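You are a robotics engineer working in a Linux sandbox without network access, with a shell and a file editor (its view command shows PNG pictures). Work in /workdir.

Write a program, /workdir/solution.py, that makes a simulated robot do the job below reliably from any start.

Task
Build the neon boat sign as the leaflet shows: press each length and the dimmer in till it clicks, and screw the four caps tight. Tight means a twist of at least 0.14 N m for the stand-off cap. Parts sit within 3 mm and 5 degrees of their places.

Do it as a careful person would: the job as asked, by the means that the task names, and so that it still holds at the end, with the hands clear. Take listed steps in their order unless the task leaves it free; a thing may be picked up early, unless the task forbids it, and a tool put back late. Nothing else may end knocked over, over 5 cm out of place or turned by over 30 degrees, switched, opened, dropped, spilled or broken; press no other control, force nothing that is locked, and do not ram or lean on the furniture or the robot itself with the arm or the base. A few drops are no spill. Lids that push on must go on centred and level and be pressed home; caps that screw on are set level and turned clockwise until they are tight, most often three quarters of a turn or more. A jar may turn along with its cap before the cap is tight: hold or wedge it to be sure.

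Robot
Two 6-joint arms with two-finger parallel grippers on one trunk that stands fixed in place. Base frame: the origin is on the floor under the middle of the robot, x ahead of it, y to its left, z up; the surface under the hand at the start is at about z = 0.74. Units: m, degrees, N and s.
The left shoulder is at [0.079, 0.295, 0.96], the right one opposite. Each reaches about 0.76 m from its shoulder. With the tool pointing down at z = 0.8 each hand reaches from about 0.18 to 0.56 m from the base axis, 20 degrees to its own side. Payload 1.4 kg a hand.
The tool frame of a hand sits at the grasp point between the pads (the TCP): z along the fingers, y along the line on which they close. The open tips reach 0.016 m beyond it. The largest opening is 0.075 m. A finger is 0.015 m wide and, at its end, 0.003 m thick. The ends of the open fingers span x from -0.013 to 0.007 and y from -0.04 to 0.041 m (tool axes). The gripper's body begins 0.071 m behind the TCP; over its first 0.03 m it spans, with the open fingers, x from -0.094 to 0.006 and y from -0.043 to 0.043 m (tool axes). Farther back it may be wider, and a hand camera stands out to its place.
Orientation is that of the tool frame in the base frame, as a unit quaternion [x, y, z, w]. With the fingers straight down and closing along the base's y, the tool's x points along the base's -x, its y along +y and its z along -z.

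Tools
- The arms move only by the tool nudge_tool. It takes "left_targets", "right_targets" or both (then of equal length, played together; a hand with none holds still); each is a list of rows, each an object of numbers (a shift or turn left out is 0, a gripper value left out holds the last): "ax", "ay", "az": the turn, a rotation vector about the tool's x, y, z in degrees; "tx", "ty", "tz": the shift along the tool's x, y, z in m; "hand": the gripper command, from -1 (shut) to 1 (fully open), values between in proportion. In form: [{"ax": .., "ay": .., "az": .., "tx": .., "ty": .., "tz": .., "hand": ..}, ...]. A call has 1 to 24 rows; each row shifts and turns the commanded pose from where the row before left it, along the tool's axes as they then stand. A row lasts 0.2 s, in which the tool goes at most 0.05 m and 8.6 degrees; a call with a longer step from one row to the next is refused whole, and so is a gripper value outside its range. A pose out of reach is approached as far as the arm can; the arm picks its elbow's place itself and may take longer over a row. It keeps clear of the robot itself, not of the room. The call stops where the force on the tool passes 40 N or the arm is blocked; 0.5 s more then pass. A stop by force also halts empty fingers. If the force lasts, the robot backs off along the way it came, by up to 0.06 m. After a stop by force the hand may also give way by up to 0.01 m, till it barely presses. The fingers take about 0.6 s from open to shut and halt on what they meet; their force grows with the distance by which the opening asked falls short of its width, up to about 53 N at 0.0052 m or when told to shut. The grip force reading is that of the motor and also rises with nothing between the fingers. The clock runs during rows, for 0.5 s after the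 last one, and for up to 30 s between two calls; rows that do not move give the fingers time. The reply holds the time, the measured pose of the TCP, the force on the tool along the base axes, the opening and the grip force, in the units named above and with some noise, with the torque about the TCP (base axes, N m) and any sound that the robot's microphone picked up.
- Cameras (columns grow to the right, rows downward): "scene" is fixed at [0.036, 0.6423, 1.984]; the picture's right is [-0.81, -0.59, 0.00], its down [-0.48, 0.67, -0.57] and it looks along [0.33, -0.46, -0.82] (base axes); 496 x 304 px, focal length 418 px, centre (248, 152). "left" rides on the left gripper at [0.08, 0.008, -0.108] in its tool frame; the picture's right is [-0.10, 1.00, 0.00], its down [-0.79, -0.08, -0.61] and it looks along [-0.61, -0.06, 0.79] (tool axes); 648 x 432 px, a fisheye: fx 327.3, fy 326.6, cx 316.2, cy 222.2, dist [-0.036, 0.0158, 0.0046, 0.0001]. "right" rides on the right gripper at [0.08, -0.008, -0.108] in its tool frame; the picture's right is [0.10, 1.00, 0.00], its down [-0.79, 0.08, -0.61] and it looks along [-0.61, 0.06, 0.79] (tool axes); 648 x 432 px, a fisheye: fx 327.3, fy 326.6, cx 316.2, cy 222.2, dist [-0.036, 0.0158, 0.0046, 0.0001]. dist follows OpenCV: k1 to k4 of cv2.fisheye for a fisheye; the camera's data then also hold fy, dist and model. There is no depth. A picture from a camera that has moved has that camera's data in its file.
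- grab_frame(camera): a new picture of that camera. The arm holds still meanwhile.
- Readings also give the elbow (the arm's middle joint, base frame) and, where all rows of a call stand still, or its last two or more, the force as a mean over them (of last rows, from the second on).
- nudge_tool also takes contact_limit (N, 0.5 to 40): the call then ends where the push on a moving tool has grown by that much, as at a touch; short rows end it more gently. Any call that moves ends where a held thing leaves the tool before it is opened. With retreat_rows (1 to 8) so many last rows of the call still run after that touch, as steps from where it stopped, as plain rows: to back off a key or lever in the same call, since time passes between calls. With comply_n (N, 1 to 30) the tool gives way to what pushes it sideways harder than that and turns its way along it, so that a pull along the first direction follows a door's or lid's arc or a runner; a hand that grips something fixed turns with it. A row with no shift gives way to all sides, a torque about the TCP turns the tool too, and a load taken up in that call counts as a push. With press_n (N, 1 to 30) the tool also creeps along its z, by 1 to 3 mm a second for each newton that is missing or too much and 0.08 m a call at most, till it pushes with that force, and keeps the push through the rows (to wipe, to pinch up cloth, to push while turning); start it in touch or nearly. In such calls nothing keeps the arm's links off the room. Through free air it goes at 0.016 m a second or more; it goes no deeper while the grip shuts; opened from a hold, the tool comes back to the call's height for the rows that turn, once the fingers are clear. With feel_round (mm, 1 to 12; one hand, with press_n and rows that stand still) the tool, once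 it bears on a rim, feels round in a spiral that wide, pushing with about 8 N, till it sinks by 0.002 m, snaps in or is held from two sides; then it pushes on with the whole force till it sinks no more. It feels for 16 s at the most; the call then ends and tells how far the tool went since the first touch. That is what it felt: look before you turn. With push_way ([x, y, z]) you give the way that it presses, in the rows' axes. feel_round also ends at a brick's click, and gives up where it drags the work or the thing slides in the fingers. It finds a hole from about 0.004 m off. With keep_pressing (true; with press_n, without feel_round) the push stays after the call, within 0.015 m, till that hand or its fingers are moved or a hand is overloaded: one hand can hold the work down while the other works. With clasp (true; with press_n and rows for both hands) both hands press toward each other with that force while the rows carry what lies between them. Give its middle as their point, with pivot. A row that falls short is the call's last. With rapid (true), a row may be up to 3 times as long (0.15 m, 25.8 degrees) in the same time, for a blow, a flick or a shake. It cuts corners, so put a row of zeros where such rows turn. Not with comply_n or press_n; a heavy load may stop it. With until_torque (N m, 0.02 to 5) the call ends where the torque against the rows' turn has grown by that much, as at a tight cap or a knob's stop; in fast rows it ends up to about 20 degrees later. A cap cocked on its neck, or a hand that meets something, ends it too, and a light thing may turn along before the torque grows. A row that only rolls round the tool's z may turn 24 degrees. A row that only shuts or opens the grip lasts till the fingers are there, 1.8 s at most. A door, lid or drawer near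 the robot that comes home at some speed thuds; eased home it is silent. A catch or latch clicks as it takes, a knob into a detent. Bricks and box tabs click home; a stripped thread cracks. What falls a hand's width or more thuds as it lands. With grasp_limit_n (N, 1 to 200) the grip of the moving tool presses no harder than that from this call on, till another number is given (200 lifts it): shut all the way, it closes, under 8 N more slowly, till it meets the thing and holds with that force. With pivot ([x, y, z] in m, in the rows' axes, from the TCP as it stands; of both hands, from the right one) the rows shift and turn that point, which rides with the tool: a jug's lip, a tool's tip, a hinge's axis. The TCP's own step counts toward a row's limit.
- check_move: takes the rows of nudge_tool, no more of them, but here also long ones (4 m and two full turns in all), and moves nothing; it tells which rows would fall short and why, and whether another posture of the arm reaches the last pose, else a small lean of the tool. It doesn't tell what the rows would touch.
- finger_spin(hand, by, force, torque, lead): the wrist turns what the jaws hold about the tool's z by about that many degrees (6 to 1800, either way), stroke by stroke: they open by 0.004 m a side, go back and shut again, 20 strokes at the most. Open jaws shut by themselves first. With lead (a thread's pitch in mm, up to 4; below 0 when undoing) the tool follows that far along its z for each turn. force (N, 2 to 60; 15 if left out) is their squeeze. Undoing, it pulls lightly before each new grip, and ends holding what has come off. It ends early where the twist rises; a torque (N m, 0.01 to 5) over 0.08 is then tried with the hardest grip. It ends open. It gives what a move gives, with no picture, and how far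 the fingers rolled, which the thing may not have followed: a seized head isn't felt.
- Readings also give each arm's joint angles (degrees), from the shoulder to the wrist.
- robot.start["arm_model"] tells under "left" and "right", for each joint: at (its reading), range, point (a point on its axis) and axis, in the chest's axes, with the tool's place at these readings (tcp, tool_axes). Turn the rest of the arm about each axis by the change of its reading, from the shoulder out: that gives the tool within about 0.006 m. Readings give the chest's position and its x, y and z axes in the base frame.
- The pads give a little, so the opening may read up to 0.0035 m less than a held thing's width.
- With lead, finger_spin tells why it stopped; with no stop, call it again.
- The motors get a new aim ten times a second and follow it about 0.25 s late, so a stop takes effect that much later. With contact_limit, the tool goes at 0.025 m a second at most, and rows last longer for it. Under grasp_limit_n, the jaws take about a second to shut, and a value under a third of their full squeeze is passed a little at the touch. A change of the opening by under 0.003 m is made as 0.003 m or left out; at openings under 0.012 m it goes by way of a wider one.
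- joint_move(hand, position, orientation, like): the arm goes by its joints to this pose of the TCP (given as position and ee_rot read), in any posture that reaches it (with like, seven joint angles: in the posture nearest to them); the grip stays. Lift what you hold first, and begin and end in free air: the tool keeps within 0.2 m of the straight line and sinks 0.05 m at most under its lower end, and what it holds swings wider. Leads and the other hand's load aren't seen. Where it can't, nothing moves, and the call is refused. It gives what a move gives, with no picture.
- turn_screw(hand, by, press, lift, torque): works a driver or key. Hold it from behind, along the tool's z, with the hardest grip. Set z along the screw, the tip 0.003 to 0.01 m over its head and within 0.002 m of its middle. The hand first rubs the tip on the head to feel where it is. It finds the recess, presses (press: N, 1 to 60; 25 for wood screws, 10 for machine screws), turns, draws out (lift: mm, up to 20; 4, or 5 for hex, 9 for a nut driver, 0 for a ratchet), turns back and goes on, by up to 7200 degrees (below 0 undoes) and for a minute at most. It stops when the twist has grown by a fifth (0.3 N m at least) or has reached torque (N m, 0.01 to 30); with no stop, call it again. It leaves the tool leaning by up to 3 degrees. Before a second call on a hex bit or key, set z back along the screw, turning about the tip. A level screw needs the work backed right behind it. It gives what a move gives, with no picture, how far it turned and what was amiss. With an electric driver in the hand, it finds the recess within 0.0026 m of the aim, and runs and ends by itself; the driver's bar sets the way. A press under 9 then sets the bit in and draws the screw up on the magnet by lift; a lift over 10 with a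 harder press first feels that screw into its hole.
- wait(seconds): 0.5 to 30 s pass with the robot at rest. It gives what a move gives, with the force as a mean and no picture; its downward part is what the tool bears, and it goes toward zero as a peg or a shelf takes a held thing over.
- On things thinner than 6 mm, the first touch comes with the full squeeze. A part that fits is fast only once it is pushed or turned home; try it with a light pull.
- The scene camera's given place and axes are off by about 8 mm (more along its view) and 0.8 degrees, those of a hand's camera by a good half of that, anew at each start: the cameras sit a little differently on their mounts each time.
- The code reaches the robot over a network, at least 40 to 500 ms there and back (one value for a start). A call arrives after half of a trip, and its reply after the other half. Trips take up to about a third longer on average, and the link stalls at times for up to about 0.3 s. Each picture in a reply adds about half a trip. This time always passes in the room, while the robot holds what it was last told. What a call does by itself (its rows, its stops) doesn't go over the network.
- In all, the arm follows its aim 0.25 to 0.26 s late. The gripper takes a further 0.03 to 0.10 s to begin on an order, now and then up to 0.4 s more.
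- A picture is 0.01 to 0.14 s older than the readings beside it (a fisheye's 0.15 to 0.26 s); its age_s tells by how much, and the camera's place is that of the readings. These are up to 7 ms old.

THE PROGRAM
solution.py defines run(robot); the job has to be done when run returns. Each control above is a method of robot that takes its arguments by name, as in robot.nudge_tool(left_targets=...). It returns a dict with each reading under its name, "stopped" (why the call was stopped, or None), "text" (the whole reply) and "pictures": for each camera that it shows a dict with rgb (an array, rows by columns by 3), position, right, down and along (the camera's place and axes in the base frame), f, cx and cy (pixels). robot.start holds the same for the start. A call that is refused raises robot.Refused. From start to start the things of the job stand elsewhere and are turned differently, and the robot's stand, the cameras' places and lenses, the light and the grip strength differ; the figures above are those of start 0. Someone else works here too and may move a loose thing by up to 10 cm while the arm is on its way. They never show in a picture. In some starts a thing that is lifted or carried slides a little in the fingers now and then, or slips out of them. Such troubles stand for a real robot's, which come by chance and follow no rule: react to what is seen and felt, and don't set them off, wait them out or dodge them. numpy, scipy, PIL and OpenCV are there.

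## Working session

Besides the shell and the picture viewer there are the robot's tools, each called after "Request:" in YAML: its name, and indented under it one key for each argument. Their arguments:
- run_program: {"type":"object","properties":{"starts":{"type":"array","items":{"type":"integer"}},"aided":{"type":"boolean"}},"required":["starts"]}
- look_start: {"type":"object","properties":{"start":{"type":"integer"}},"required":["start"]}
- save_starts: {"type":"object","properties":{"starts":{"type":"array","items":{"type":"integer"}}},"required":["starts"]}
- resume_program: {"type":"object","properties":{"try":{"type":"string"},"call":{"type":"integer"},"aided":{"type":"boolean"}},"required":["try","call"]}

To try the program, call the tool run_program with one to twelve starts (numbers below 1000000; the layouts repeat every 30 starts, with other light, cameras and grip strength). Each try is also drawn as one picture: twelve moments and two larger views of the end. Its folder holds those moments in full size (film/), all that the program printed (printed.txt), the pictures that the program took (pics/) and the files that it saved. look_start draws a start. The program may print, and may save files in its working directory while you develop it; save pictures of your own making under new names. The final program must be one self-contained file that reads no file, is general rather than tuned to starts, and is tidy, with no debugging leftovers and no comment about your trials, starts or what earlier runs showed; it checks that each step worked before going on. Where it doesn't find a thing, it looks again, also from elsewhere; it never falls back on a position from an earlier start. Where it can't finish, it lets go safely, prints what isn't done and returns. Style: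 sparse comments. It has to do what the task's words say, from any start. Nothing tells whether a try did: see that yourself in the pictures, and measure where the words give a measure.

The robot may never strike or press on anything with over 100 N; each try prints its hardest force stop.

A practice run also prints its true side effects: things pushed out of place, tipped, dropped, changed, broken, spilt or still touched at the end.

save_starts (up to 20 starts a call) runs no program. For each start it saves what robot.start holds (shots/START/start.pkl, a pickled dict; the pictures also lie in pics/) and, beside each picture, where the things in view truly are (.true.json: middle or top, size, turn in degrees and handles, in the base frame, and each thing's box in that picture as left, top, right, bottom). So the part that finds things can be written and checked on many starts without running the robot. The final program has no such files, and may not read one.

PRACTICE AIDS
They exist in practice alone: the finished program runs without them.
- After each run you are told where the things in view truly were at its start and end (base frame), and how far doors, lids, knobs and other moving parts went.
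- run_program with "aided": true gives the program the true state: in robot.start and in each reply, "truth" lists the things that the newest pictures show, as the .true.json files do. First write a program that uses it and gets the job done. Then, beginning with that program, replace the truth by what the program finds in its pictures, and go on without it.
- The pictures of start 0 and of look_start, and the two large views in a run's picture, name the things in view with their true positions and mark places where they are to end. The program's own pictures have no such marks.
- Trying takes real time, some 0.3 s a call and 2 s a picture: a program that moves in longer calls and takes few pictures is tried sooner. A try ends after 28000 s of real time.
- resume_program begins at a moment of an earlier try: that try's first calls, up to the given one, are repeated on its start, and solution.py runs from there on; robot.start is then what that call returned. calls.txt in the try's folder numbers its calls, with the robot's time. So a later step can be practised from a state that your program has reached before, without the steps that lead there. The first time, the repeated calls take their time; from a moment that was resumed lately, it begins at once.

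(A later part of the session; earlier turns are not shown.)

```bash
cd /workdir && wc -l src/* && ls runs | tail -20 && ls dev tmp | head -120
```

```text
   175 src/10_geom.py
   154 src/20_shapes.py
   434 src/30_vision.py
   288 src/40_arm.py
   156 src/50_bench.py
   244 src/60_plan.py
   134 src/70_hands.py
   345 src/80_work.py
   107 src/85_caps.py
   142 src/90_job.py
  2179 total
016_start2
016_start3
016_start4
016_start6
017_start0
017_start2
017_start3
017_start4
017_start6
018_start0
018_start3
018_start4
018_start6
018_start9
019_start0
020_start1
020_start10
020_start12
020_start20
020_start28
dev:
an.py
ba.py
base0.py
base1.py
brief.sh
build.py
cam.py
fing.py
fing2.py
harness.py
load.py
mock.py
plantest.py
replay.py
sub.py
truth.py
x1.py
x10.py
x11.py
x12.py
x2.py
x3.py
x4.py
x5.py
x6.py
x7.py
x8.py
x9.py

tmp:
D.pkl
R_015_start0.pkl
R_015_start4.pkl
X0.pkl
a.png
a.py
b.png
ba.pkl
board0.png
board9.png
c.png
c1.py
c2.py
c3.py
c4.py
c5.py
c6.py
c7.py
calls.pkl
dbg.py
e1.py
e2.py
e3.py
e4.py
e5.py
ed1.py
f1.py
fric.pkl
h1.py
kcal.py
kcal2.py
kcal3.py
kcal4.py
kin.py
lay.py
log.txt
lying.pkl
m.png
m0
m2
m3
m4
m6
mont.py
mp.py
mp2.py
o1
o2
o4
o4.txt
p1.py
p1.txt
p2.py
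p2.txt
pa.txt
pb.txt
prof
pt1.txt
pt2.txt
pu.py
q.py
r1.py
r2.py
r3.py
ro.py
rot.py
rp
s1.py
sc.py
src_015
src_016
src_016b
src_017
src_018
src_019
stair.py
t.py
t1.py
t2.py
t3.py
t4.py
tab.py
tr.py
tr2.py
v.py
vc.py
views.pkl
vp.py
vs.py
```

```bash
cd /workdir && cat src/10_geom.py src/20_shapes.py
```

```text
"""Builds the neon boat sign with two arms, working from the hand cameras."""
import contextlib
import functools
import itertools

import cv2
import numpy as np
from scipy.spatial.transform import Rotation

TABLE_Z = 0.74
BOARD_Z = 0.7665
UP = np.array([0.0, 0.0, 1.0])
DOWN = np.diag([-1.0, 1.0, -1.0])
SIDE = {'left': 1, 'right': -1}


class Trouble(Exception):
    """A step did not work out; it may be tried again."""


# ---------------------------------------------------------------- geometry

def pose(rot=None, pos=(0.0, 0.0, 0.0)):
    rot, pos = np.eye(3) if rot is None else np.asarray(rot), np.asarray(pos, float)
    out = np.zeros(np.broadcast_shapes(rot.shape[:-2], pos.shape[:-1]) + (4, 4))
    out[..., :3, :3], out[..., :3, 3], out[..., 3, 3] = rot, pos, 1
    return out


def turn(axis, degrees):
    a = np.radians(degrees)
    i, j = (axis + 1) % 3, (axis + 2) % 3
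    out = np.zeros(np.shape(a) + (3, 3))
    out[..., axis, axis] = 1
    out[..., i, i] = out[..., j, j] = np.cos(a)
    out[..., j, i], out[..., i, j] = np.sin(a), -np.sin(a)
    return out


def inv(m):
    rot = np.swapaxes(m[..., :3, :3], -1, -2)
    return pose(rot, -(rot @ m[..., :3, 3:])[..., 0])


def apply(m, points):
    points = np.asarray(points, float)
    if m.ndim == 2:
        return points @ m[:3, :3].T + m[:3, 3]
    return points @ np.swapaxes(m[..., :3, :3], -1, -2) + m[..., None, :3, 3]


def twist(x):
    return pose(Rotation.from_rotvec(x[3:]).as_matrix(), x[:3])


def untwist(m):
    return np.concatenate([m[..., :3, 3], Rotation.from_matrix(m[..., :3, :3]).as_rotvec()], -1)


def shifted(m, offset):
    out = np.array(m)
    out[..., :3, 3] += offset
    return out


def flat_pose(x, y, z, yaw):
    return pose(turn(2, yaw), np.stack(np.broadcast_arrays(x, y, z), -1))


def yaw_of(m):
    return np.degrees(np.arctan2(m[..., 1, 0], m[..., 0, 0]))


def unit(v):
    return v / np.maximum(np.linalg.norm(v, axis=-1, keepdims=True), 1e-12)


def norm(v):
    return np.linalg.norm(v, axis=-1)


def angle_between(a, b):
    return np.degrees(np.arccos(np.clip(np.sum(unit(a) * unit(b), -1), -1, 1)))


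def blend(a, b, count):
    """Poses on the straight way from a to b, without a."""
    t = np.arange(1, count + 1)[:, None] / count
    spin = untwist(inv(a) @ b)[3:]
    return pose(a[:3, :3] @ Rotation.from_rotvec(spin * t).as_matrix(), a[:3, 3] + t * (b[:3, 3] - a[:3, 3]))


def grid(*axes):
    return np.stack(np.meshgrid(*axes, indexing='ij'), -1).reshape(-1, len(axes))


# ---------------------------------------------------------------- kinematics

JOINT_AXES = (2, 1, 1, 1, 2, 0)
LINKS = ((0.02, 0, 0), (0, 0, 0.264), (0.245, 0, 0.06), (0.0741, 0, 0), (0, 0, 0))
FLANGE = pose([[0, 0, 1], [0, 1, 0], [-1, 0, 0]], (0.1663, 0, -0.044))
LINK_MASSES = ((1, 1.47, (0, 0, 0.13)), (2, 0.98, (0.12, 0, 0.055)), (3, 0.47, (0.055, 0, 0.03)),
               (4, 0.4, (0, 0, 0)), (5, 0.75, (0.07, 0, -0.01)))
HAND_BALLS = np.array([(0.063, 0, -0.115, 0.039), (-0.03, 0, -0.057, 0.08)])  # centre and radius
BASE_CORNER = (0.158, 0.425, 0.845)


def arm_root(hand):
    return np.array([0.06, 0.3 * SIDE[hand], 0.96])


def link_frames(hand, q):
    frames = [pose(turn(2, q[..., 0]), arm_root(hand))]
    for j in range(1, 6):
        frames.append(frames[-1] @ pose(turn(JOINT_AXES[j], q[..., j]), LINKS[j - 1]))
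    return frames


def forward(hand, q):
    return link_frames(hand, q)[-1] @ FLANGE


def inverse(hand, m):
    """Joint angles for tool poses; NaN where the arm is too short."""
    rot = m[..., :3, :3]
    wrist = m[..., :3, 3] - 0.1663 * rot[..., 2] - 0.044 * rot[..., 0] - arm_root(hand)
    q1 = np.degrees(np.arctan2(wrist[..., 1], wrist[..., 0]))
    local = turn(2, -q1) @ rot
    q5 = np.degrees(np.arcsin(np.clip(local[..., 1, 2], -1, 1)))
    pitch = np.arctan2(-local[..., 2, 2], local[..., 0, 2])
    rest = turn(2, -q5) @ turn(1, -np.degrees(pitch)) @ local
    q6 = np.degrees(np.arctan2(rest[..., 2, 1], rest[..., 1, 1]))
    out = np.hypot(wrist[..., 0], wrist[..., 1]) - 0.02 - 0.0741 * np.cos(pitch)
    high = wrist[..., 2] + 0.0741 * np.sin(pitch)
    a, b, d = 0.264, np.hypot(0.245, 0.06), np.hypot(out, high)
    with np.errstate(invalid='ignore'):
        q2 = np.degrees(np.arctan2(out, high) - np.arccos((a * a + d * d - b * b) / (2 * a * d)))
        q3 = np.degrees(np.pi / 2 - np.arccos((a * a + b * b - d * d) / (2 * a * b)) + np.arctan2(0.06, 0.245))
    return np.stack([q1, q2, q3, np.degrees(pitch) - q2 - q3, q5, q6], -1)


def jacobian(hand, q, point=None):
    """Rows: shift of the point (m) and turn (rad) for one radian of each joint."""
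    frames = link_frames(hand, q)
    point = (frames[-1] @ FLANGE)[..., :3, 3] if point is None else point
    axes = [f[..., :3, a] for f, a in zip(frames, JOINT_AXES)]
    return np.stack([np.concatenate([np.cross(a, point - f[..., :3, 3]), a], -1) for a, f in zip(axes, frames)], -1)


def off_body(hand, q):
    """The room between the hand and the robot's base or the arm's post, as the robot itself reckons it."""
    balls = apply(forward(hand, q), HAND_BALLS[:, :3])
    base, post = norm((abs(balls) - BASE_CORNER).clip(0)), norm(balls[..., :2] - arm_root(hand)[:2]) - 0.053
    return (np.minimum(base, post) - HAND_BALLS[:, 3]).min(-1)


def weight_torque(hand, q):
    frames = link_frames(hand, q)
    torque, mass, moment = np.zeros(np.shape(q)), 0.0, 0.0
    for j, m, centre in LINK_MASSES[::-1]:
        mass += m
        moment = moment + m * (frames[j][..., :3, :3] @ np.array(centre, float) + frames[j][..., :3, 3])
        lever, axis = moment - mass * frames[j][..., :3, 3], frames[j][..., :3, JOINT_AXES[j]]
        torque[..., j] = 9.81 * (lever[..., 0] * axis[..., 1] - lever[..., 1] * axis[..., 0])
    return torque


def read_joints(hand, reply):
    """Joint readings, sharpened by the finer reading of the tool's position."""
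    j, side = reply[hand + '_joint angles'], SIDE[hand]
    q = np.array([-side * j[0], j[1], j[3] - 90, j[4], side * (j[5] - 90), -side * j[6]])
    jac = np.radians(jacobian(hand, q)[:3])
    miss = np.array(reply[hand + '_position']) - forward(hand, q)[:3, 3]
    return q + jac.T @ np.linalg.solve(jac @ jac.T + np.eye(3) * 0.002 ** 2, miss)

# ---------------------------------------------------------------- the kit (mm; board: x right, y up)

MM = 0.001
BOARD_HALF = np.array([0.18, 0.135])
CLIP_HEIGHT, SEAT_HEIGHT = 0.0105, 0.002
STUDS = grid((160, -160), (-115, 115))
D_SECTION = np.array([(-6, 4.5), (-6, 0), (-2, 0), (2, 0), (6, 0), (6, 4.5)]
                     + [(6 * np.cos(a), 9 + 6 * np.sin(a)) for a in np.linspace(0, np.pi, 9)]) * MM


def resample(line, step):
    run = np.concatenate([[0], np.cumsum(norm(np.diff(line, axis=0)))])
    at = np.linspace(0, run[-1], max(int(round(run[-1] / step)), 1) + 1)
    return np.stack([np.interp(at, run, column) for column in line.T], 1)


def filleted(corners, radius):
    corners = np.array(corners, float)
    out = [corners[0]]
    for a, b, c in zip(corners, corners[1:], corners[2:]):
        u, v = unit(a - b), unit(c - b)
        half = np.arccos(u @ v) / 2
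        centre = b + unit(u + v) * radius / np.sin(half)
        spokes = [b + w * radius / np.tan(half) - centre for w in (u, v)]
        out += list(centre + radius * unit(np.linspace(*spokes, 16)))
    return np.array(out + [corners[-1]])


def tangents(line):
    return unit(np.gradient(line, axis=0))


def sweep(line, section):
    across = np.cross(UP, tangents(line))
    return line[:, None] + across[:, None] * section[:, :1] + UP * section[:, 1:]


class Shape:
    """A solid made of rings, resting on z = 0, with the line along which it can be gripped."""

    def __init__(self, name, colour, rings, line, width, turns=(0,)):
        self.name, self.colour, self.rings, self.line, self.width, self.turns = name, colour, rings, line, width, turns
        self.points = rings.reshape(-1, 3)
        self.height, self.radius = self.points[:, 2].max(), norm(self.points[:, :2]).max()
        self.upright, self.on_side, self.core = self, None, rings[2:-2].mean(1)
        along, around = np.diff(rings, axis=0), np.roll(rings, -1, 1) - rings
        faces = unit(np.cross(around[:-1] + around[1:], along + np.roll(along, -1, 1)))
        edges = [(rings[:-1] + along / 2, along, faces, np.roll(faces, 1, 1))]
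        for end, sign in ((0, -1), (-1, 1)):
            lid = np.broadcast_to(sign * unit(along[end].mean(0)), faces[end].shape)
            edges.append((rings[end] + around[end] / 2, around[end], faces[end], lid))
        self.edges = [np.concatenate([e[i].reshape(-1, 3) for e in edges]) for i in range(4)]
        self.end = np.repeat([0, 1, 2], [e[0].size // 3 for e in edges])

    def outline(self, eye):
        """Points of the silhouette seen from the eye, the outward directions there, and the end that each is on."""
        at, along, first, second = self.edges
        rim = np.sum((eye - at) * first, 1) * np.sum((eye - at) * second, 1) < 0
        at, out = at[rim], unit(np.cross(along[rim], eye - at[rim]))
        out *= np.sign(np.sum(out * (first + second)[rim], 1, keepdims=True))
        core = self.core - eye
        free = np.all(norm(core) ** 2 - (unit(at + 0.0015 * out - eye) @ core.T) ** 2 > 0.006 ** 2, 1)
        return at[free], out[free], self.end[rim][free]

    def squashed(self, grasp, scale):
        """The shape as it looks when it gives between the pads."""
        rings = apply(grasp, apply(inv(grasp), self.rings) * (1, scale, 1))
        return Shape(self.name, self.colour, rings, self.line, self.width)


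def make_length(name, colour, path, turns=(0,)):
    line = resample(np.c_[path, np.zeros(len(path))] * MM, 0.004)
    shape = Shape(name, colour, sweep(line, D_SECTION), line, 0.012, turns)
    if len(path) == 2:
        foot_to_the_left = pose(turn(0, 90), (0, 0.0075, 0.006))
        shape.on_side = Shape(name, colour, apply(foot_to_the_left, shape.rings), line, 0.015)
        shape.on_side.upright = shape
    return shape


def make_straight(name, colour, length):
    return make_length(name, colour, [(-length / 2, 0), (length / 2, 0)], (0, 180))


def make_dimmer():
    line = np.linspace((-0.025, 0, 0), (0.025, 0, 0), 13)
    section = resample(np.array([(-13, 0), (13, 0), (13, 15), (-13, 15), (-13, 0)]) * MM, 0.0041)[:-1]
    return Shape('dimmer', 'grey', sweep(line, section), line, 0.026, (0, 180))


def make_cap():
    rim = turn(2, np.arange(0, 360, 7.5)) @ (0.012, 0, 0)
    return Shape('cap', 'steel', rim + np.linspace(0, 0.012, 3)[:, None, None] * UP, np.zeros((1, 3)), 0.024, range(0, 360, 15))


def make_stud():
    rim = turn(2, np.arange(0, 360, 30)) @ (MM, 0, 0)
    rings = np.array([radius * rim + z * MM * UP for radius, z in ((3.2, -2), (3.2, 2), (3.2, 5.8), (2, 7))])
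    return Shape('stud', 'steel', rings, np.zeros((1, 3)), 0.0064)


STUD = make_stud()


class Place:
    """Where a part belongs on the board, and the clips that take it."""

    def __init__(self, shape, x, y, clips=(), yaw=0):
        self.shape, self.seat = shape, flat_pose(x * MM, y * MM, SEAT_HEIGHT, yaw)
        self.clips, self.state, self.part = np.reshape(clips, (-1, 2)) * MM, 'empty', None
        self.turned, self.tries = 0, 0


def make_places():
    """The leaflet's steps, in their order."""
    u, a = np.linspace(-58, 58, 117), np.linspace(0, np.pi, 90)
    wave = make_length('wave', 'blue', np.c_[u, 4.9 * np.sin(u * np.pi / 29)], (0, 180))
    hull = make_length('hull', 'red', filleted([(-82, 15), (-56, -15), (56, -15), (82, 15)], 18))
    jib = make_length('jib', 'green', filleted([(28, 44), (-34, -44), (28, -44)], 9))
    mainsail = make_length('mainsail', 'pink', filleted([(-32, 49), (38, -49), (-32, -49)], 9))
    sun = make_length('sun', 'orange', np.c_[40 * np.cos(a), 40 * np.sin(a) - 20])
    gull = make_length('gull', 'white', filleted([(-24, 7.5), (0, -8), (24, 7.5)], 9))
    cap = make_cap()
    return [Place(wave, -70, -108, [(-29, 0), (29, 0)]), Place(wave, 70, -108, [(-29, 0), (29, 0)]),
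            Place(hull, -60, -59, [(-42, -15), (42, -15)]),
            Place(make_straight('deck line', 'white', 104), -60, -41, [(-34.5, 0), (34.5, 0)]),
            Place(make_straight('mast', 'white', 140), -60, 48, [(-49, 0), (30.5, 0)], 90),
            Place(make_straight('pennant', 'red', 36), -25, 113, [(0, 0)]),
            Place(jib, -114, 32, [(17.5, 28.5), (6, -44)]),
            Place(mainsail, -2, 37, [(-19.5, 31.5), (-7.5, -49)]),
            Place(make_straight('horizon', 'purple', 112), 108, -22, [(-28, 0), (28, 0)]),
            Place(sun, 108, 16, [(-30, 6.7), (30, 6.7)]),
            Place(make_straight('long gleam', 'yellow', 72), 108, -50, [(-24.5, 0), (24.5, 0)]),
            Place(make_straight('short gleam', 'yellow', 40), 108, -78, [(0, 0)]),
            Place(gull, 52, 100.5, [(-14.6, 1), (14.6, 1)]), Place(gull, 112, 74.4, [(-14.6, 1), (14.6, 1)]),
            Place(make_dimmer(), -150, 58, [(0, 0)], 90)] + [Place(cap, x, y, [(0, 0)]) for x, y in STUDS]


# ---------------------------------------------------------------- the hand (tool frame)

MOUNT = {'left': pose(Rotation.from_matrix([[-0.0972, -0.7871, -0.6091], [0.9953, -0.0768, -0.0596],
                                            [0.0002, -0.6121, 0.7908]]).as_matrix(), (0.0798, 0.0079, -0.1073)),
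         'right': pose(Rotation.from_matrix([[0.0978, -0.787, -0.6091], [0.9952, 0.0773, 0.06],
                                             [-0.0002, -0.6121, 0.7908]]).as_matrix(), (0.0799, -0.0079, -0.1073))}
FINGER_CORNERS = np.array([
    [(5.94, 0, 16), (6.41, 2.37, 16), (6.41, 7.23, -11.49), (6.51, 23.21, -50), (-4.49, -0.82, 16), (-46.71, 1.56, -31.18)],
    [(5.25, 0, 16), (6.62, 2.87, 16), (6.34, 7.87, -11.12), (6.62, 23.69, -50), (-4.43, -0.13, 16), (-46.81, 2.18, -31.08)]]) * MM
FINGER_RINGS = np.array([[(6.4, 0, z), (6.4, thick, z), (back, thick, z), (back, 0, z)] for z, thick, back in
                         ((16, 2.7, -4.5), (-11.3, 7.6, -29), (-31, 15.6, -47), (-50, 23.5, -52), (-71, 24, -52))]) * MM
WIDE_OPEN = 0.075


def finger(points, side, opening):
    return (points + np.array([0, opening / 2, 0])) * np.array([1, side, 1])
```

```bash
cd /workdir && cat src/30_vision.py
```

```text
# ---------------------------------------------------------------- pictures

TABLE_RGB = np.array([76.0, 130.0, 102.0])
COLOURS = {  # hue from, to; saturation from, to; least brightness
    'table': (136, 168, 0.27, 0.54, 35), 'red': (-14, 15, 0.48, 1, 65), 'orange': (16, 41, 0.55, 1, 115),
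    'yellow': (43, 72, 0.42, 1, 100), 'green': (105, 141, 0.54, 1, 65), 'blue': (196, 225, 0.58, 1, 85),
    'purple': (255, 298, 0.35, 1, 75), 'pink': (310, 348, 0.22, 0.75, 100), 'white': (0, 360, 0, 0.22, 135),
    'grey': (0, 360, 0, 0.2, 72), 'floor': (195, 235, 0.25, 0.7, 45)}


def sample(image, at):
    at = np.asarray(at, np.float32)
    return cv2.remap(image, at[..., 0], at[..., 1], cv2.INTER_LINEAR)


def disc(radius):
    return cv2.getStructuringElement(cv2.MORPH_ELLIPSE, (2 * radius + 1,) * 2)


def table_gain(rgb, otherwise):
    """Channel gains that give the green table top its usual colour."""
    pixels = rgb[:340:3, ::3].reshape(-1, 3).astype(float)
    r, g, b = pixels.T
    green = (g > 1.35 * r) & (g < 2.2 * r) & (g > 1.1 * b) & (g < 1.55 * b) & (g > 60)
    return TABLE_RGB / np.median(pixels[green], 0) if green.sum() > 600 else otherwise


class Picture:
    def __init__(self, shot, gain, mount, opening):
        self.focal, self.centre = np.array([shot['f'], shot['fy']]), np.array([shot['cx'], shot['cy']])
        self.dist, self.opening, self.masks = shot['dist'], opening, {}
        self.rgb = cv2.GaussianBlur(shot['rgb'].astype(np.float32), (0, 0), 0.7) * gain.astype(np.float32)
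        self.hsv = cv2.cvtColor(self.rgb, cv2.COLOR_RGB2HSV)
        self.camera = self.tool = None
        self.set_mount(mount)

    def set_mount(self, mount):
        self.mount = mount
        clear = np.zeros(self.rgb.shape[:2], np.uint8)
        cv2.circle(clear, tuple(int(c) for c in self.centre), int(1.07 * self.focal[0]), 1, -1)
        slides = grid((0.008, -0.05), np.linspace(-0.062, 0.062, 5), (-0.052, -0.09))
        solids = [slides] + [finger(FINGER_RINGS[i:i + 2].reshape(-1, 3), side, self.opening)
                             for side in (1, -1) for i in range(3)]
        for solid in solids:
            cv2.fillConvexPoly(clear, cv2.convexHull(self.project(apply(inv(mount), solid)).astype(np.int32)), 0)
        self.clear = cv2.erode(clear, disc(4), borderValue=0).astype(np.float32)

    def place(self, tool):
        self.tool, self.camera = tool, tool @ self.mount

    def project(self, points):
        off = np.maximum(norm(points[..., :2]), 1e-9)
        angle = np.minimum(np.arctan2(off, points[..., 2]), 1.5)
        bent = angle * np.polyval([*self.dist[::-1], 1], angle ** 2)
        return points[..., :2] * (bent / off)[..., None] * self.focal + self.centre

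    def mask(self, colour, shade=0.0):
        """One where the picture has this colour, and the given value where it has it in shade."""
        hue, saturation, value = np.moveaxis(self.hsv, -1, 0)
        if colour == 'steel':  # it takes on the light and the colours around it
            return np.float32(((0.35 - saturation) / 0.15).clip(0, 1) * np.minimum((value - 35) / 70, (235 - value) / 45).clip(0, 1))
        if (colour, shade) not in self.masks:
            low, high, pale, strong, dim = COLOURS[colour]
            tinted = ((hue - low) % 360 <= high - low) & (saturation >= pale) & (saturation <= strong)
            self.masks[colour, shade] = np.float32(tinted * np.maximum(value >= dim, shade * (value >= 0.56 * dim)))
        return self.masks[colour, shade]

    def pixels(self, frame, points):
        return self.project(apply(inv(self.camera) @ frame, points))


def plane_points(half, step, z=0.0):
    x, y = (np.arange(-h, h + step / 2, step) for h in half)
    return np.stack(np.broadcast_arrays(x, y[:, None], z), -1)


# ---------------------------------------------------------------- fitting models to edges

def profiles(picture, to_camera, points, across, reach):
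    """Pixel rows across the given points, in half-pixel steps, and a pixel's size at each."""
    at, across = apply(to_camera, points), across @ to_camera[:3, :3].T
    size = norm(at) / picture.focal[0]
    steps = np.arange(-2 * reach, 2 * reach + 1) / 2
    return picture.project(at[:, None] + (across * size[:, None])[:, None] * steps[:, None]), size, steps


def summit(strength, choice, steps):
    rows, best = np.arange(len(choice)), choice.argmax(1).clip(2, len(steps) - 3)
    a, b, c = (strength[rows, best + d] for d in (-2, 0, 2))
    return steps[best] + np.clip(0.5 * (a - c) / np.minimum(a - 2 * b + c, -1e-6), -0.75, 0.75), choice[rows, best]


def measure_edges(picture, to_camera, points, across, reach, inside, clear):
    """Finds, across each point, where a mask ends. Gives offsets (px), pixel sizes, found and visible."""
    at, size, steps = profiles(picture, to_camera, points, across, reach + 3)
    rgb, member, free = sample(picture.rgb, at), sample(inside, at), sample(clear, at)
    strength, steps = norm(rgb[:, 6:-2] - rgb[:, 2:-6]), steps[4:-4]
    gate = (member[:, :-8] - member[:, 8:]).clip(0) * free[:, :-8] * free[:, 8:]
    offset, score = summit(strength, np.minimum(strength, 30 + strength / 4) * gate * (1 - 0.3 * (steps / reach) ** 2), steps)
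    return offset, size, score > 10, free[:, len(steps) // 2:len(steps) // 2 + 9].min(1) > 0.5


def measure_lines(picture, to_camera, points, across, reach, widths, clear):
    """The same for thin light lines of the given apparent widths."""
    at, size, steps = profiles(picture, to_camera, points, across, reach + 14)
    grey, free = sample(picture.rgb, at).min(-1), sample(clear, at)
    half = np.clip(np.rint(widths / size), 2, 11).astype(int)[:, None]
    rows, columns = np.arange(len(points))[:, None], np.arange(24, len(steps) - 24)
    left, right = grey[rows, columns - 2 * half], grey[rows, columns + 2 * half]
    strength = sum(grey[rows, columns + k * (half // 2)] for k in (-1, 0, 1)) / 3 - (left + right) / 2
    gate = (abs(left - right) < 0.5 * strength) * free[rows, columns - 2 * half] * free[rows, columns + 2 * half]
    offset, score = summit(strength, np.minimum(strength, 20 + strength / 4) * gate, steps[columns])
    visible = (free[:, len(steps) // 2] > 0.5) & (widths / size > 1.2)
    return offset, size, (score > 11) & visible, visible


class Fit:
    """Refines a pose on measured edges. The guess is trusted as far as the spreads (m, degrees) about the pivot say.
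    Glare may move all edges outward alike, by about the swell (px)."""

    def __init__(self, measure, guess, spreads, reaches, pivot=(0, 0, 0), start=None, swell=0.001):
        prior = np.diag(1 / np.r_[spreads[:3], np.radians(spreads[3:]), swell] ** 2)
        about = pose(None, pivot)
        self.pose = guess if start is None else start
        for reach in reaches:
            points, across, offset, size, found, visible, trust = (np.concatenate(c) for c in zip(*measure(self.pose, reach)))
            jac = (np.c_[across, np.cross(points - pivot, across), size] / size[:, None])[found]
            away, step = np.r_[untwist(inv(guess @ about) @ self.pose @ about), 0], np.zeros(7)
            for scale in (reach, reach / 2, reach / 4, reach / 4):
                weight = trust[found] / (1 + ((offset[found] - jac @ step) / scale) ** 2) ** 2
                information = jac.T @ (jac * weight[:, None])
                step = np.linalg.solve(information + prior, jac.T @ (weight * offset[found]) - prior @ away)
            self.pose = self.pose @ about @ twist(step[:6]) @ inv(about)
        miss = np.full(len(offset), 9.0)
        miss[found] = abs(offset[found] - jac @ step)
        self.count, self.visible = int((miss < 1.2).sum()), int((visible | found).sum())
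        self.share = self.count / max(self.visible, 1)
        self.misfit = np.mean(np.minimum(miss[visible | found], 2) ** 2) if self.visible else 4.0
        self.information, self.covariance = information[:6, :6], np.linalg.inv(information + prior)[:6, :6]
        self.swell=step[6] #dbg
        self.surprise = (away + step) @ prior @ (away + step)


def outline_in(picture, frame, shape):
    eye = apply(inv(frame), picture.camera[:3, 3])
    if shape.name == 'cap' and not is_raised(frame):  # its side mirrors the table, so only its top stands out
        rim = shape.rings[-1]
        return rim, unit(np.cross(np.cross(UP, rim), eye - rim)), np.zeros(len(rim))
    return shape.outline(eye)


def shape_edges(picture, frame, shape, reach, clear=None, trust=1.0):
    to_camera = inv(picture.camera) @ frame
    points, across, _ = outline_in(picture, frame, shape)
    clear = picture.clear if clear is None else clear
    shade = 0.45 if is_raised(frame) else 0.7
    found = measure_edges(picture, to_camera, points, across, reach, picture.mask(shape.colour, shade), clear)
    return points, across, *found, np.full(len(points), trust)


def fit_shape(pictures, shape, guess, spreads, reaches, pivot=(0, 0, 0), start=None):
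    return Fit(lambda frame, reach: [shape_edges(p, frame, shape, reach) for p in pictures],
               guess, spreads, reaches, pivot, start, 0.5)


def fit_mount(hand, pictures):
    """Finds the camera's true place on the hand from the outline of the fingers."""
    def outline(picture):
        points, across = [], []
        for corners, side in zip(FINGER_CORNERS, (SIDE[hand], -SIDE[hand])):
            c = finger(corners, side, picture.opening)
            for a, b, count, ends in ((0, 1, 2, 0.3), (1, 2, 7, 0.1), (2, 3, 10, 0.12), (5, 4, 14, 0.08)):
                at = c[a] + np.linspace(ends, 1 - ends, count)[:, None] * (c[b] - c[a])
                points.append(at)
                across.append(side * unit(np.cross(c[b] - c[a], at - eye)))
        return np.concatenate(points), np.concatenate(across)

    def backdrop(picture):
        return picture.mask('table') + picture.mask('floor') * (picture.hsv[..., 2] > 80)

    def measure(to_camera, reach):
        for p, (points, across) in zip(pictures, outlines):
            found = measure_edges(p, to_camera, points, across, reach, 1 - backdrop(p), np.ones_like(p.clear))
            yield points, across, *found, np.ones(len(points))

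    eye, nominal = MOUNT[hand][:3, 3], inv(MOUNT[hand])
    outlines = [outline(p) for p in pictures]
    sideways = np.arange(-10.5, 11, 1.5)
    shifts, score = grid(sideways, sideways, np.arange(-24, 25, 3)) @ nominal[:3, :3] * MM, 0
    for p, (points, across) in zip(pictures, outlines):
        outer, inner = (sample(backdrop(p), p.project(apply(nominal, points + side * across + shifts[:, None])))
                        for side in (MM, -MM))
        score = score + (outer - inner).sum(1)
    fit = Fit(measure, nominal, (0.006,) * 3 + (0.35,) * 3, (6, 4, 3, 3), eye,
              nominal @ pose(None, shifts[score.argmax()]))
    log('mount',hand,fit.count,fit.share,np.sqrt(np.diag(fit.covariance))*S6,untwist(fit.pose@MOUNT[hand])*S6) #dbg
    return inv(fit.pose) if fit.count > 80 else None


# ---------------------------------------------------------------- seeing the board

def printed_lines(places):
    lines = [apply(p.seat, p.shape.line[1:-1]) * (1, 1, 0) for p in places if p.state == 'empty' and p.shape.width < 0.013]
    lines = [resample(line, 0.005) for line in lines] or [np.zeros((2, 3))]
    return np.concatenate(lines), np.concatenate([tangents(line) for line in lines])


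def board_rim():
    t = np.linspace(-0.95, 0.95, 30)
    sides = [(np.c_[t, t * 0 + s], (0, s, 0)) for s in (1, -1)] + [(np.c_[t * 0 + s, t], (s, 0, 0)) for s in (1, -1)]
    points = np.concatenate([at * (BOARD_HALF - 0.0005) for at, _ in sides])
    return np.c_[points, np.zeros(len(points))], np.repeat([out for _, out in sides], len(t), 0).astype(float)


def covered(picture, solids):
    """The picture's clear pixels, less those behind the given (pose, shape) pairs."""
    clear = picture.clear.astype(np.uint8)
    for frame, shape in solids:
        rings = picture.pixels(frame, shape.rings).astype(np.int32)
        for pair in zip(rings, rings[1:]):
            cv2.fillConvexPoly(clear, cv2.convexHull(np.concatenate(pair)), 0)
    return cv2.erode(clear, disc(2)).astype(np.float32)


def fit_board(picture, places, guess, spreads, reaches, held=(), start=None):
    lines, along = printed_lines(places)
    rim, outward = board_rim()
    solids = [(p.seat, p.shape) for p in places if p.state == 'seated' and p.shape.width < 0.013]
    solids += [(p.seat, STUD) for p in places if p.state == 'empty' and p.shape.name == 'cap']
    clear = covered(picture, held)
    bare = covered(picture, [*held, *[(guess @ p.seat, p.shape) for p in places if p.state != 'empty']])

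    def measure(frame, reach):
        to_camera = inv(picture.camera) @ frame
        eye = inv(to_camera)[:3, 3]
        across = unit(np.cross(along, lines - eye))
        widths = 0.003 * abs(np.sum(across * np.cross(UP, along), 1))
        yield lines, across, *measure_lines(picture, to_camera, lines, across, reach, widths, bare), np.full(len(lines), 2.0)
        far = np.sum((eye - rim) * outward, 1) < 0
        across = unit(np.cross(np.cross(UP, outward), eye - rim))[far]
        found = measure_edges(picture, to_camera, rim[far], across, reach, 1 - picture.mask('table'), bare)
        yield rim[far], across, *found, np.full(far.sum(), 0.4)
        for seat, shape in solids:
            points, across, *found = shape_edges(picture, frame @ seat, shape, reach, clear, 1.0 if shape is STUD else 0.4)
            yield apply(seat, points), across @ seat[:3, :3].T, *found

    return Fit(measure, guess, spreads, reaches, apply(inv(guess), picture.tool[:3, 3]), start)


def best_match(image, anchors, patterns, weights):
    """Lays each pattern of weighted points (in cells) at each anchor; gives the best score and anchor of each."""
    flat = np.array([1, image.shape[1]])
    anchors, patterns = np.rint(anchors).astype(int), np.rint(patterns).astype(int)
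    scores = np.array([image.take((anchors @ flat)[:, None] + p, mode='clip') @ np.float32(weights) for p in patterns @ flat])
    return scores.max(1), anchors[scores.argmax(1)]


def spun(points, yaws):
    return apply(pose(turn(2, np.asarray(yaws, float))), points)[..., :2]


def align_board(picture, places, guess):
    """Slides, turns and scales the pattern of lines and parts till it lies on the picture."""
    step, half = 0.002, np.array([0.28, 0.24])
    at = picture.pixels(guess, plane_points(half, step))
    light = cv2.morphologyEx(sample(picture.hsv[..., 2], at), cv2.MORPH_TOPHAT, disc(5))
    image = cv2.GaussianBlur(np.minimum(light, 30) * sample(picture.clear, at), (0, 0), 1.3)
    points = np.concatenate([apply(p.seat, p.shape.line[::2]) for p in places])
    scales, yaws = grid(np.arange(0.88, 1.13, 0.04), np.arange(-6, 7, 2)).T
    scores, cells = best_match(image, half / step + grid(*[np.arange(-24, 25, 2)] * 2),
                               spun(points, yaws) * scales[:, None, None] / step, np.ones(len(points)))
    best, eye = scores.argmax(), apply(inv(guess), picture.camera[:3, 3])
    return guess @ pose(turn(2, yaws[best]), eye + (np.r_[cells[best] * step - half, 0] - eye) / scales[best])


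def find_board_near(picture, places, guesses):
    fits = [fit_board(picture, places, align_board(picture, places, g), (0.03,) * 3 + (5,) * 3, (10, 8, 6, 4, 3, 3))
            for g in guesses]
    best = max(fits, key=lambda f: f.count)
    return best if best.count > 90 and best.share > 0.6 else None


def search_board(picture, places):
    """Looks for the board anywhere on the table; gives its fit or None."""
    step, half, middle = 0.012, np.array([0.48, 0.66]), flat_pose(0.45, 0, BOARD_Z, 0)
    at = picture.pixels(middle, plane_points(half, step))
    dark = ((picture.hsv[..., 2] < 85) & (picture.mask('table') + picture.mask('floor') == 0)).astype(np.float32)
    image = sample(cv2.blur((dark - picture.mask('table')) * picture.clear, (7, 7)), at)
    points, yaws = plane_points((0.21, 0.165), 0.03).reshape(-1, 3), np.arange(0, 180, 5)
    outside = (abs(points[:, :2]) - BOARD_HALF).max(1)
    scores, cells = best_match(image, grid(np.arange(20, 61), np.arange(20, 91)), spun(points, yaws) / step,
                               -np.sign(outside.round(3)))
    crosswise = abs((yaws - yaws[scores.argmax()]) % 180 - 90) < 45
    for best in (scores.argmax(), np.where(crosswise, scores, -np.inf).argmax()):
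        fit = find_board_near(picture, places, [middle @ flat_pose(*cells[best] * step - half, 0, yaws[best] + about)
                                                for about in (0, 180)])
        if fit:
            return fit
    return None


# ---------------------------------------------------------------- seeing the parts

TABLE = flat_pose(0.5, 0, TABLE_Z, 0)
TABLE_HALF, CELL = (0.42, 0.84), 0.003
STRAY_Z = BOARD_Z + 0.007
WIDE = (16, 10, 6, 4, 3)


class Thing:
    """A loose part: from how far away it was seen, and the places that it has been found not to fit."""

    def __init__(self, shape, frame, distance=0.6, misfits=()):
        self.shape, self.pose, self.distance = shape, settled(frame), distance
        self.foot_known, self.misfits = False, list(misfits)


def is_raised(frame):
    return frame[2, 3] > TABLE_Z + 0.012


def settled(frame):
    return frame if is_raised(frame) else flat_pose(*frame[:2, 3], TABLE_Z, yaw_of(frame))


@functools.cache
def pattern(shape):
    """Points on a part (weight 1) and around it (negative), from the middle of its line, for a number of yaws."""
    points = plane_points((shape.radius + 0.012,) * 2, 0.002).reshape(-1, 3)
    away = norm(points[:, None] - shape.line).min(1) - shape.width / 2
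    if shape.width > 0.025:
        away = np.maximum(away, abs(points[:, 0]) - shape.line[-1, 0])
    inside, around = points[away < -0.001][::5], points[abs(away - 0.009) < 0.002][::5]
    anchor = shape.line[len(shape.line) // 2]
    yaws = np.arange(0, 1 if len(shape.line) == 1 else 360 // len(shape.turns), 7.5)
    return (yaws, spun(anchor[None], yaws)[:, 0], spun(np.r_[inside, around] - anchor, yaws) / CELL,
            np.r_[np.ones(len(inside)), np.full(len(around), -0.5)])


def fit_resting(picture, shape, guess, reaches=(8, 5, 3, 3)):
    """Fits a loose part in each way that it may rest: on its foot, or, if straight, on either side."""
    shape, height = shape.upright, 0.001 + 0.007 * norm(guess[:3, 3] - picture.camera[:3, 3])
    spreads = (0.02, 0.02, 0.006, 8, 8, 20) if is_raised(guess) else (0.02, 0.02, height, 0.3, 0.3, 20)
    ways = [(shape, guess)]
    if shape.on_side:
        ways += [(shape.on_side, guess @ pose(turn(2, half))) for half in (0, 180)]
    return [(s, fit_shape([picture], s, g, spreads, reaches)) for s, g in ways]


def likeliest(ways):
    return min(ways, key=lambda way: way[1].misfit)


def shows_crease(picture, shape, frame):
    """Whether a length on its side has the sharp edge of its foot where this pose puts it."""
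    to_camera, edge = inv(picture.camera) @ frame, shape.line[1:-1] + (0, 0.0075, 0.012)
    across = unit(np.cross(inv(to_camera)[:3, 3] - edge, (1, 0, 0)))
    light = np.median(sample(picture.rgb.sum(-1), profiles(picture, to_camera, edge, across, 3)[0]), 0)
    log('  crease %.2f'%np.log(light[:-6] / light[6:]).max()) #dbg
    return (light[:-6] / light[6:]).max() > 1.25


def top_view(picture, height):
    """Where the cells of the table top lie in the picture, and which of them it shows well."""
    points = apply(shifted(TABLE, height * UP), plane_points(TABLE_HALF, CELL))
    at = picture.pixels(np.eye(4), points)
    rays = picture.camera[:3, 3] - points
    distance = norm(rays)
    return at, sample(picture.clear, at) * (distance < 0.6) * (rays[..., 2] > 0.4 * distance)


def tint(shape):
    return 'grey' if shape.colour in ('white', 'steel') else shape.colour


def find_parts(picture, shapes, skip, level=TABLE_Z):
    """The parts that the picture shows whole at this level, outside the cells to be skipped."""
    at, clear = top_view(picture, level - TABLE_Z + 0.008)
    things = []
    for colour in sorted({tint(s) for s in shapes}):
        kinds = [s for s in shapes if tint(s) == colour]
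        member = sample(picture.mask(colour), at) * clear * ~skip
        table = sample(picture.mask('table') if level == TABLE_Z else 1 - picture.mask(colour), at) * clear
        image = np.float32(member - table)
        blobs = cv2.morphologyEx(np.uint8(member > 0.5), cv2.MORPH_OPEN, np.ones((2, 2), np.uint8))
        count, labels, boxes, _ = cv2.connectedComponentsWithStats(blobs)
        for label in range(1, count):
            x, y, w, h, area = boxes[label]
            if area > 1500 or table[max(y - 3, 0):y + h + 3, max(x - 3, 0):x + w + 3].sum() < 2 * (w + h):
                continue
            blob = cv2.dilate(np.uint8(labels[y:y + h, x:x + w] == label), disc(1))
            cells = np.argwhere(blob)[:, ::-1] + (x, y)
            for _ in range(3):
                thing = (image[cells[:, 1], cells[:, 0]] > 0.5).sum() > 20 and match_blob(picture, kinds, image, cells, level)
                if not thing:
                    break
                things.append(thing)
                line = apply(inv(TABLE) @ thing.pose, thing.shape.line)[:, :2]
                cells = cells[norm(cells[:, None] * CELL - TABLE_HALF - line).min(1) > thing.shape.width / 2 + 0.012]
    return things


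def match_blob(picture, kinds, image, cells, level):
    """Explains a blob, or a piece of it, by the kind of part that fits best."""
    matches = []
    for shape in kinds:
        yaws, anchors, points, weights = pattern(shape)
        scores, at = best_match(image, cells[::1 + len(cells) // 150], points, weights)
        best = scores.argmax()
        if scores[best] > 0.55 * abs(weights).sum():
            x, y = TABLE[:2, 3] + at[best] * CELL - TABLE_HALF - anchors[best]
            matches.append((scores[best], shape, flat_pose(x, y, level, yaws[best])))
    for _, shape, guess in sorted(matches, key=lambda m: -m[0])[:2]:
        shape, fit = likeliest(fit_resting(picture, shape, guess))
        if abs(fit.pose[2, 3] - level) < (0.016 if is_raised(guess) else 0.009) and is_whole(picture, shape, fit.pose):
            return Thing(shape, fit.pose, norm(fit.pose[:3, 3] - picture.camera[:3, 3]))
    return None


def is_whole(picture, shape, frame):
    """Whether the part's outline shows all round; on the open table, at both its ends too."""
    _, _, offset, _, found, _, _ = shape_edges(picture, frame, shape, 3)
    good, end = found & (abs(offset) < 1.5), outline_in(picture, frame, shape)[2]
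    if is_raised(frame):
        return good.mean() > 0.6
    return good.mean() > (0.87 if shape.name == 'cap' else 0.7) and all(good[end == e].sum() >= 0.55 * (end == e).sum() for e in (1, 2))


def coverage(picture, shape, frame):
    """Along a part at this pose: how many points the picture shows, and how many of them in the part's colour."""
    points = shape.rings[-1] * (0.6, 0.6, 1) if shape.name == 'cap' else shape.line + 0.013 * UP
    at = picture.pixels(frame, points[None])
    clear = sample(picture.clear, at) > 0.9
    return np.array([clear.sum(), (sample(picture.mask(tint(shape)), at)[clear] > 0.5).sum()])
```

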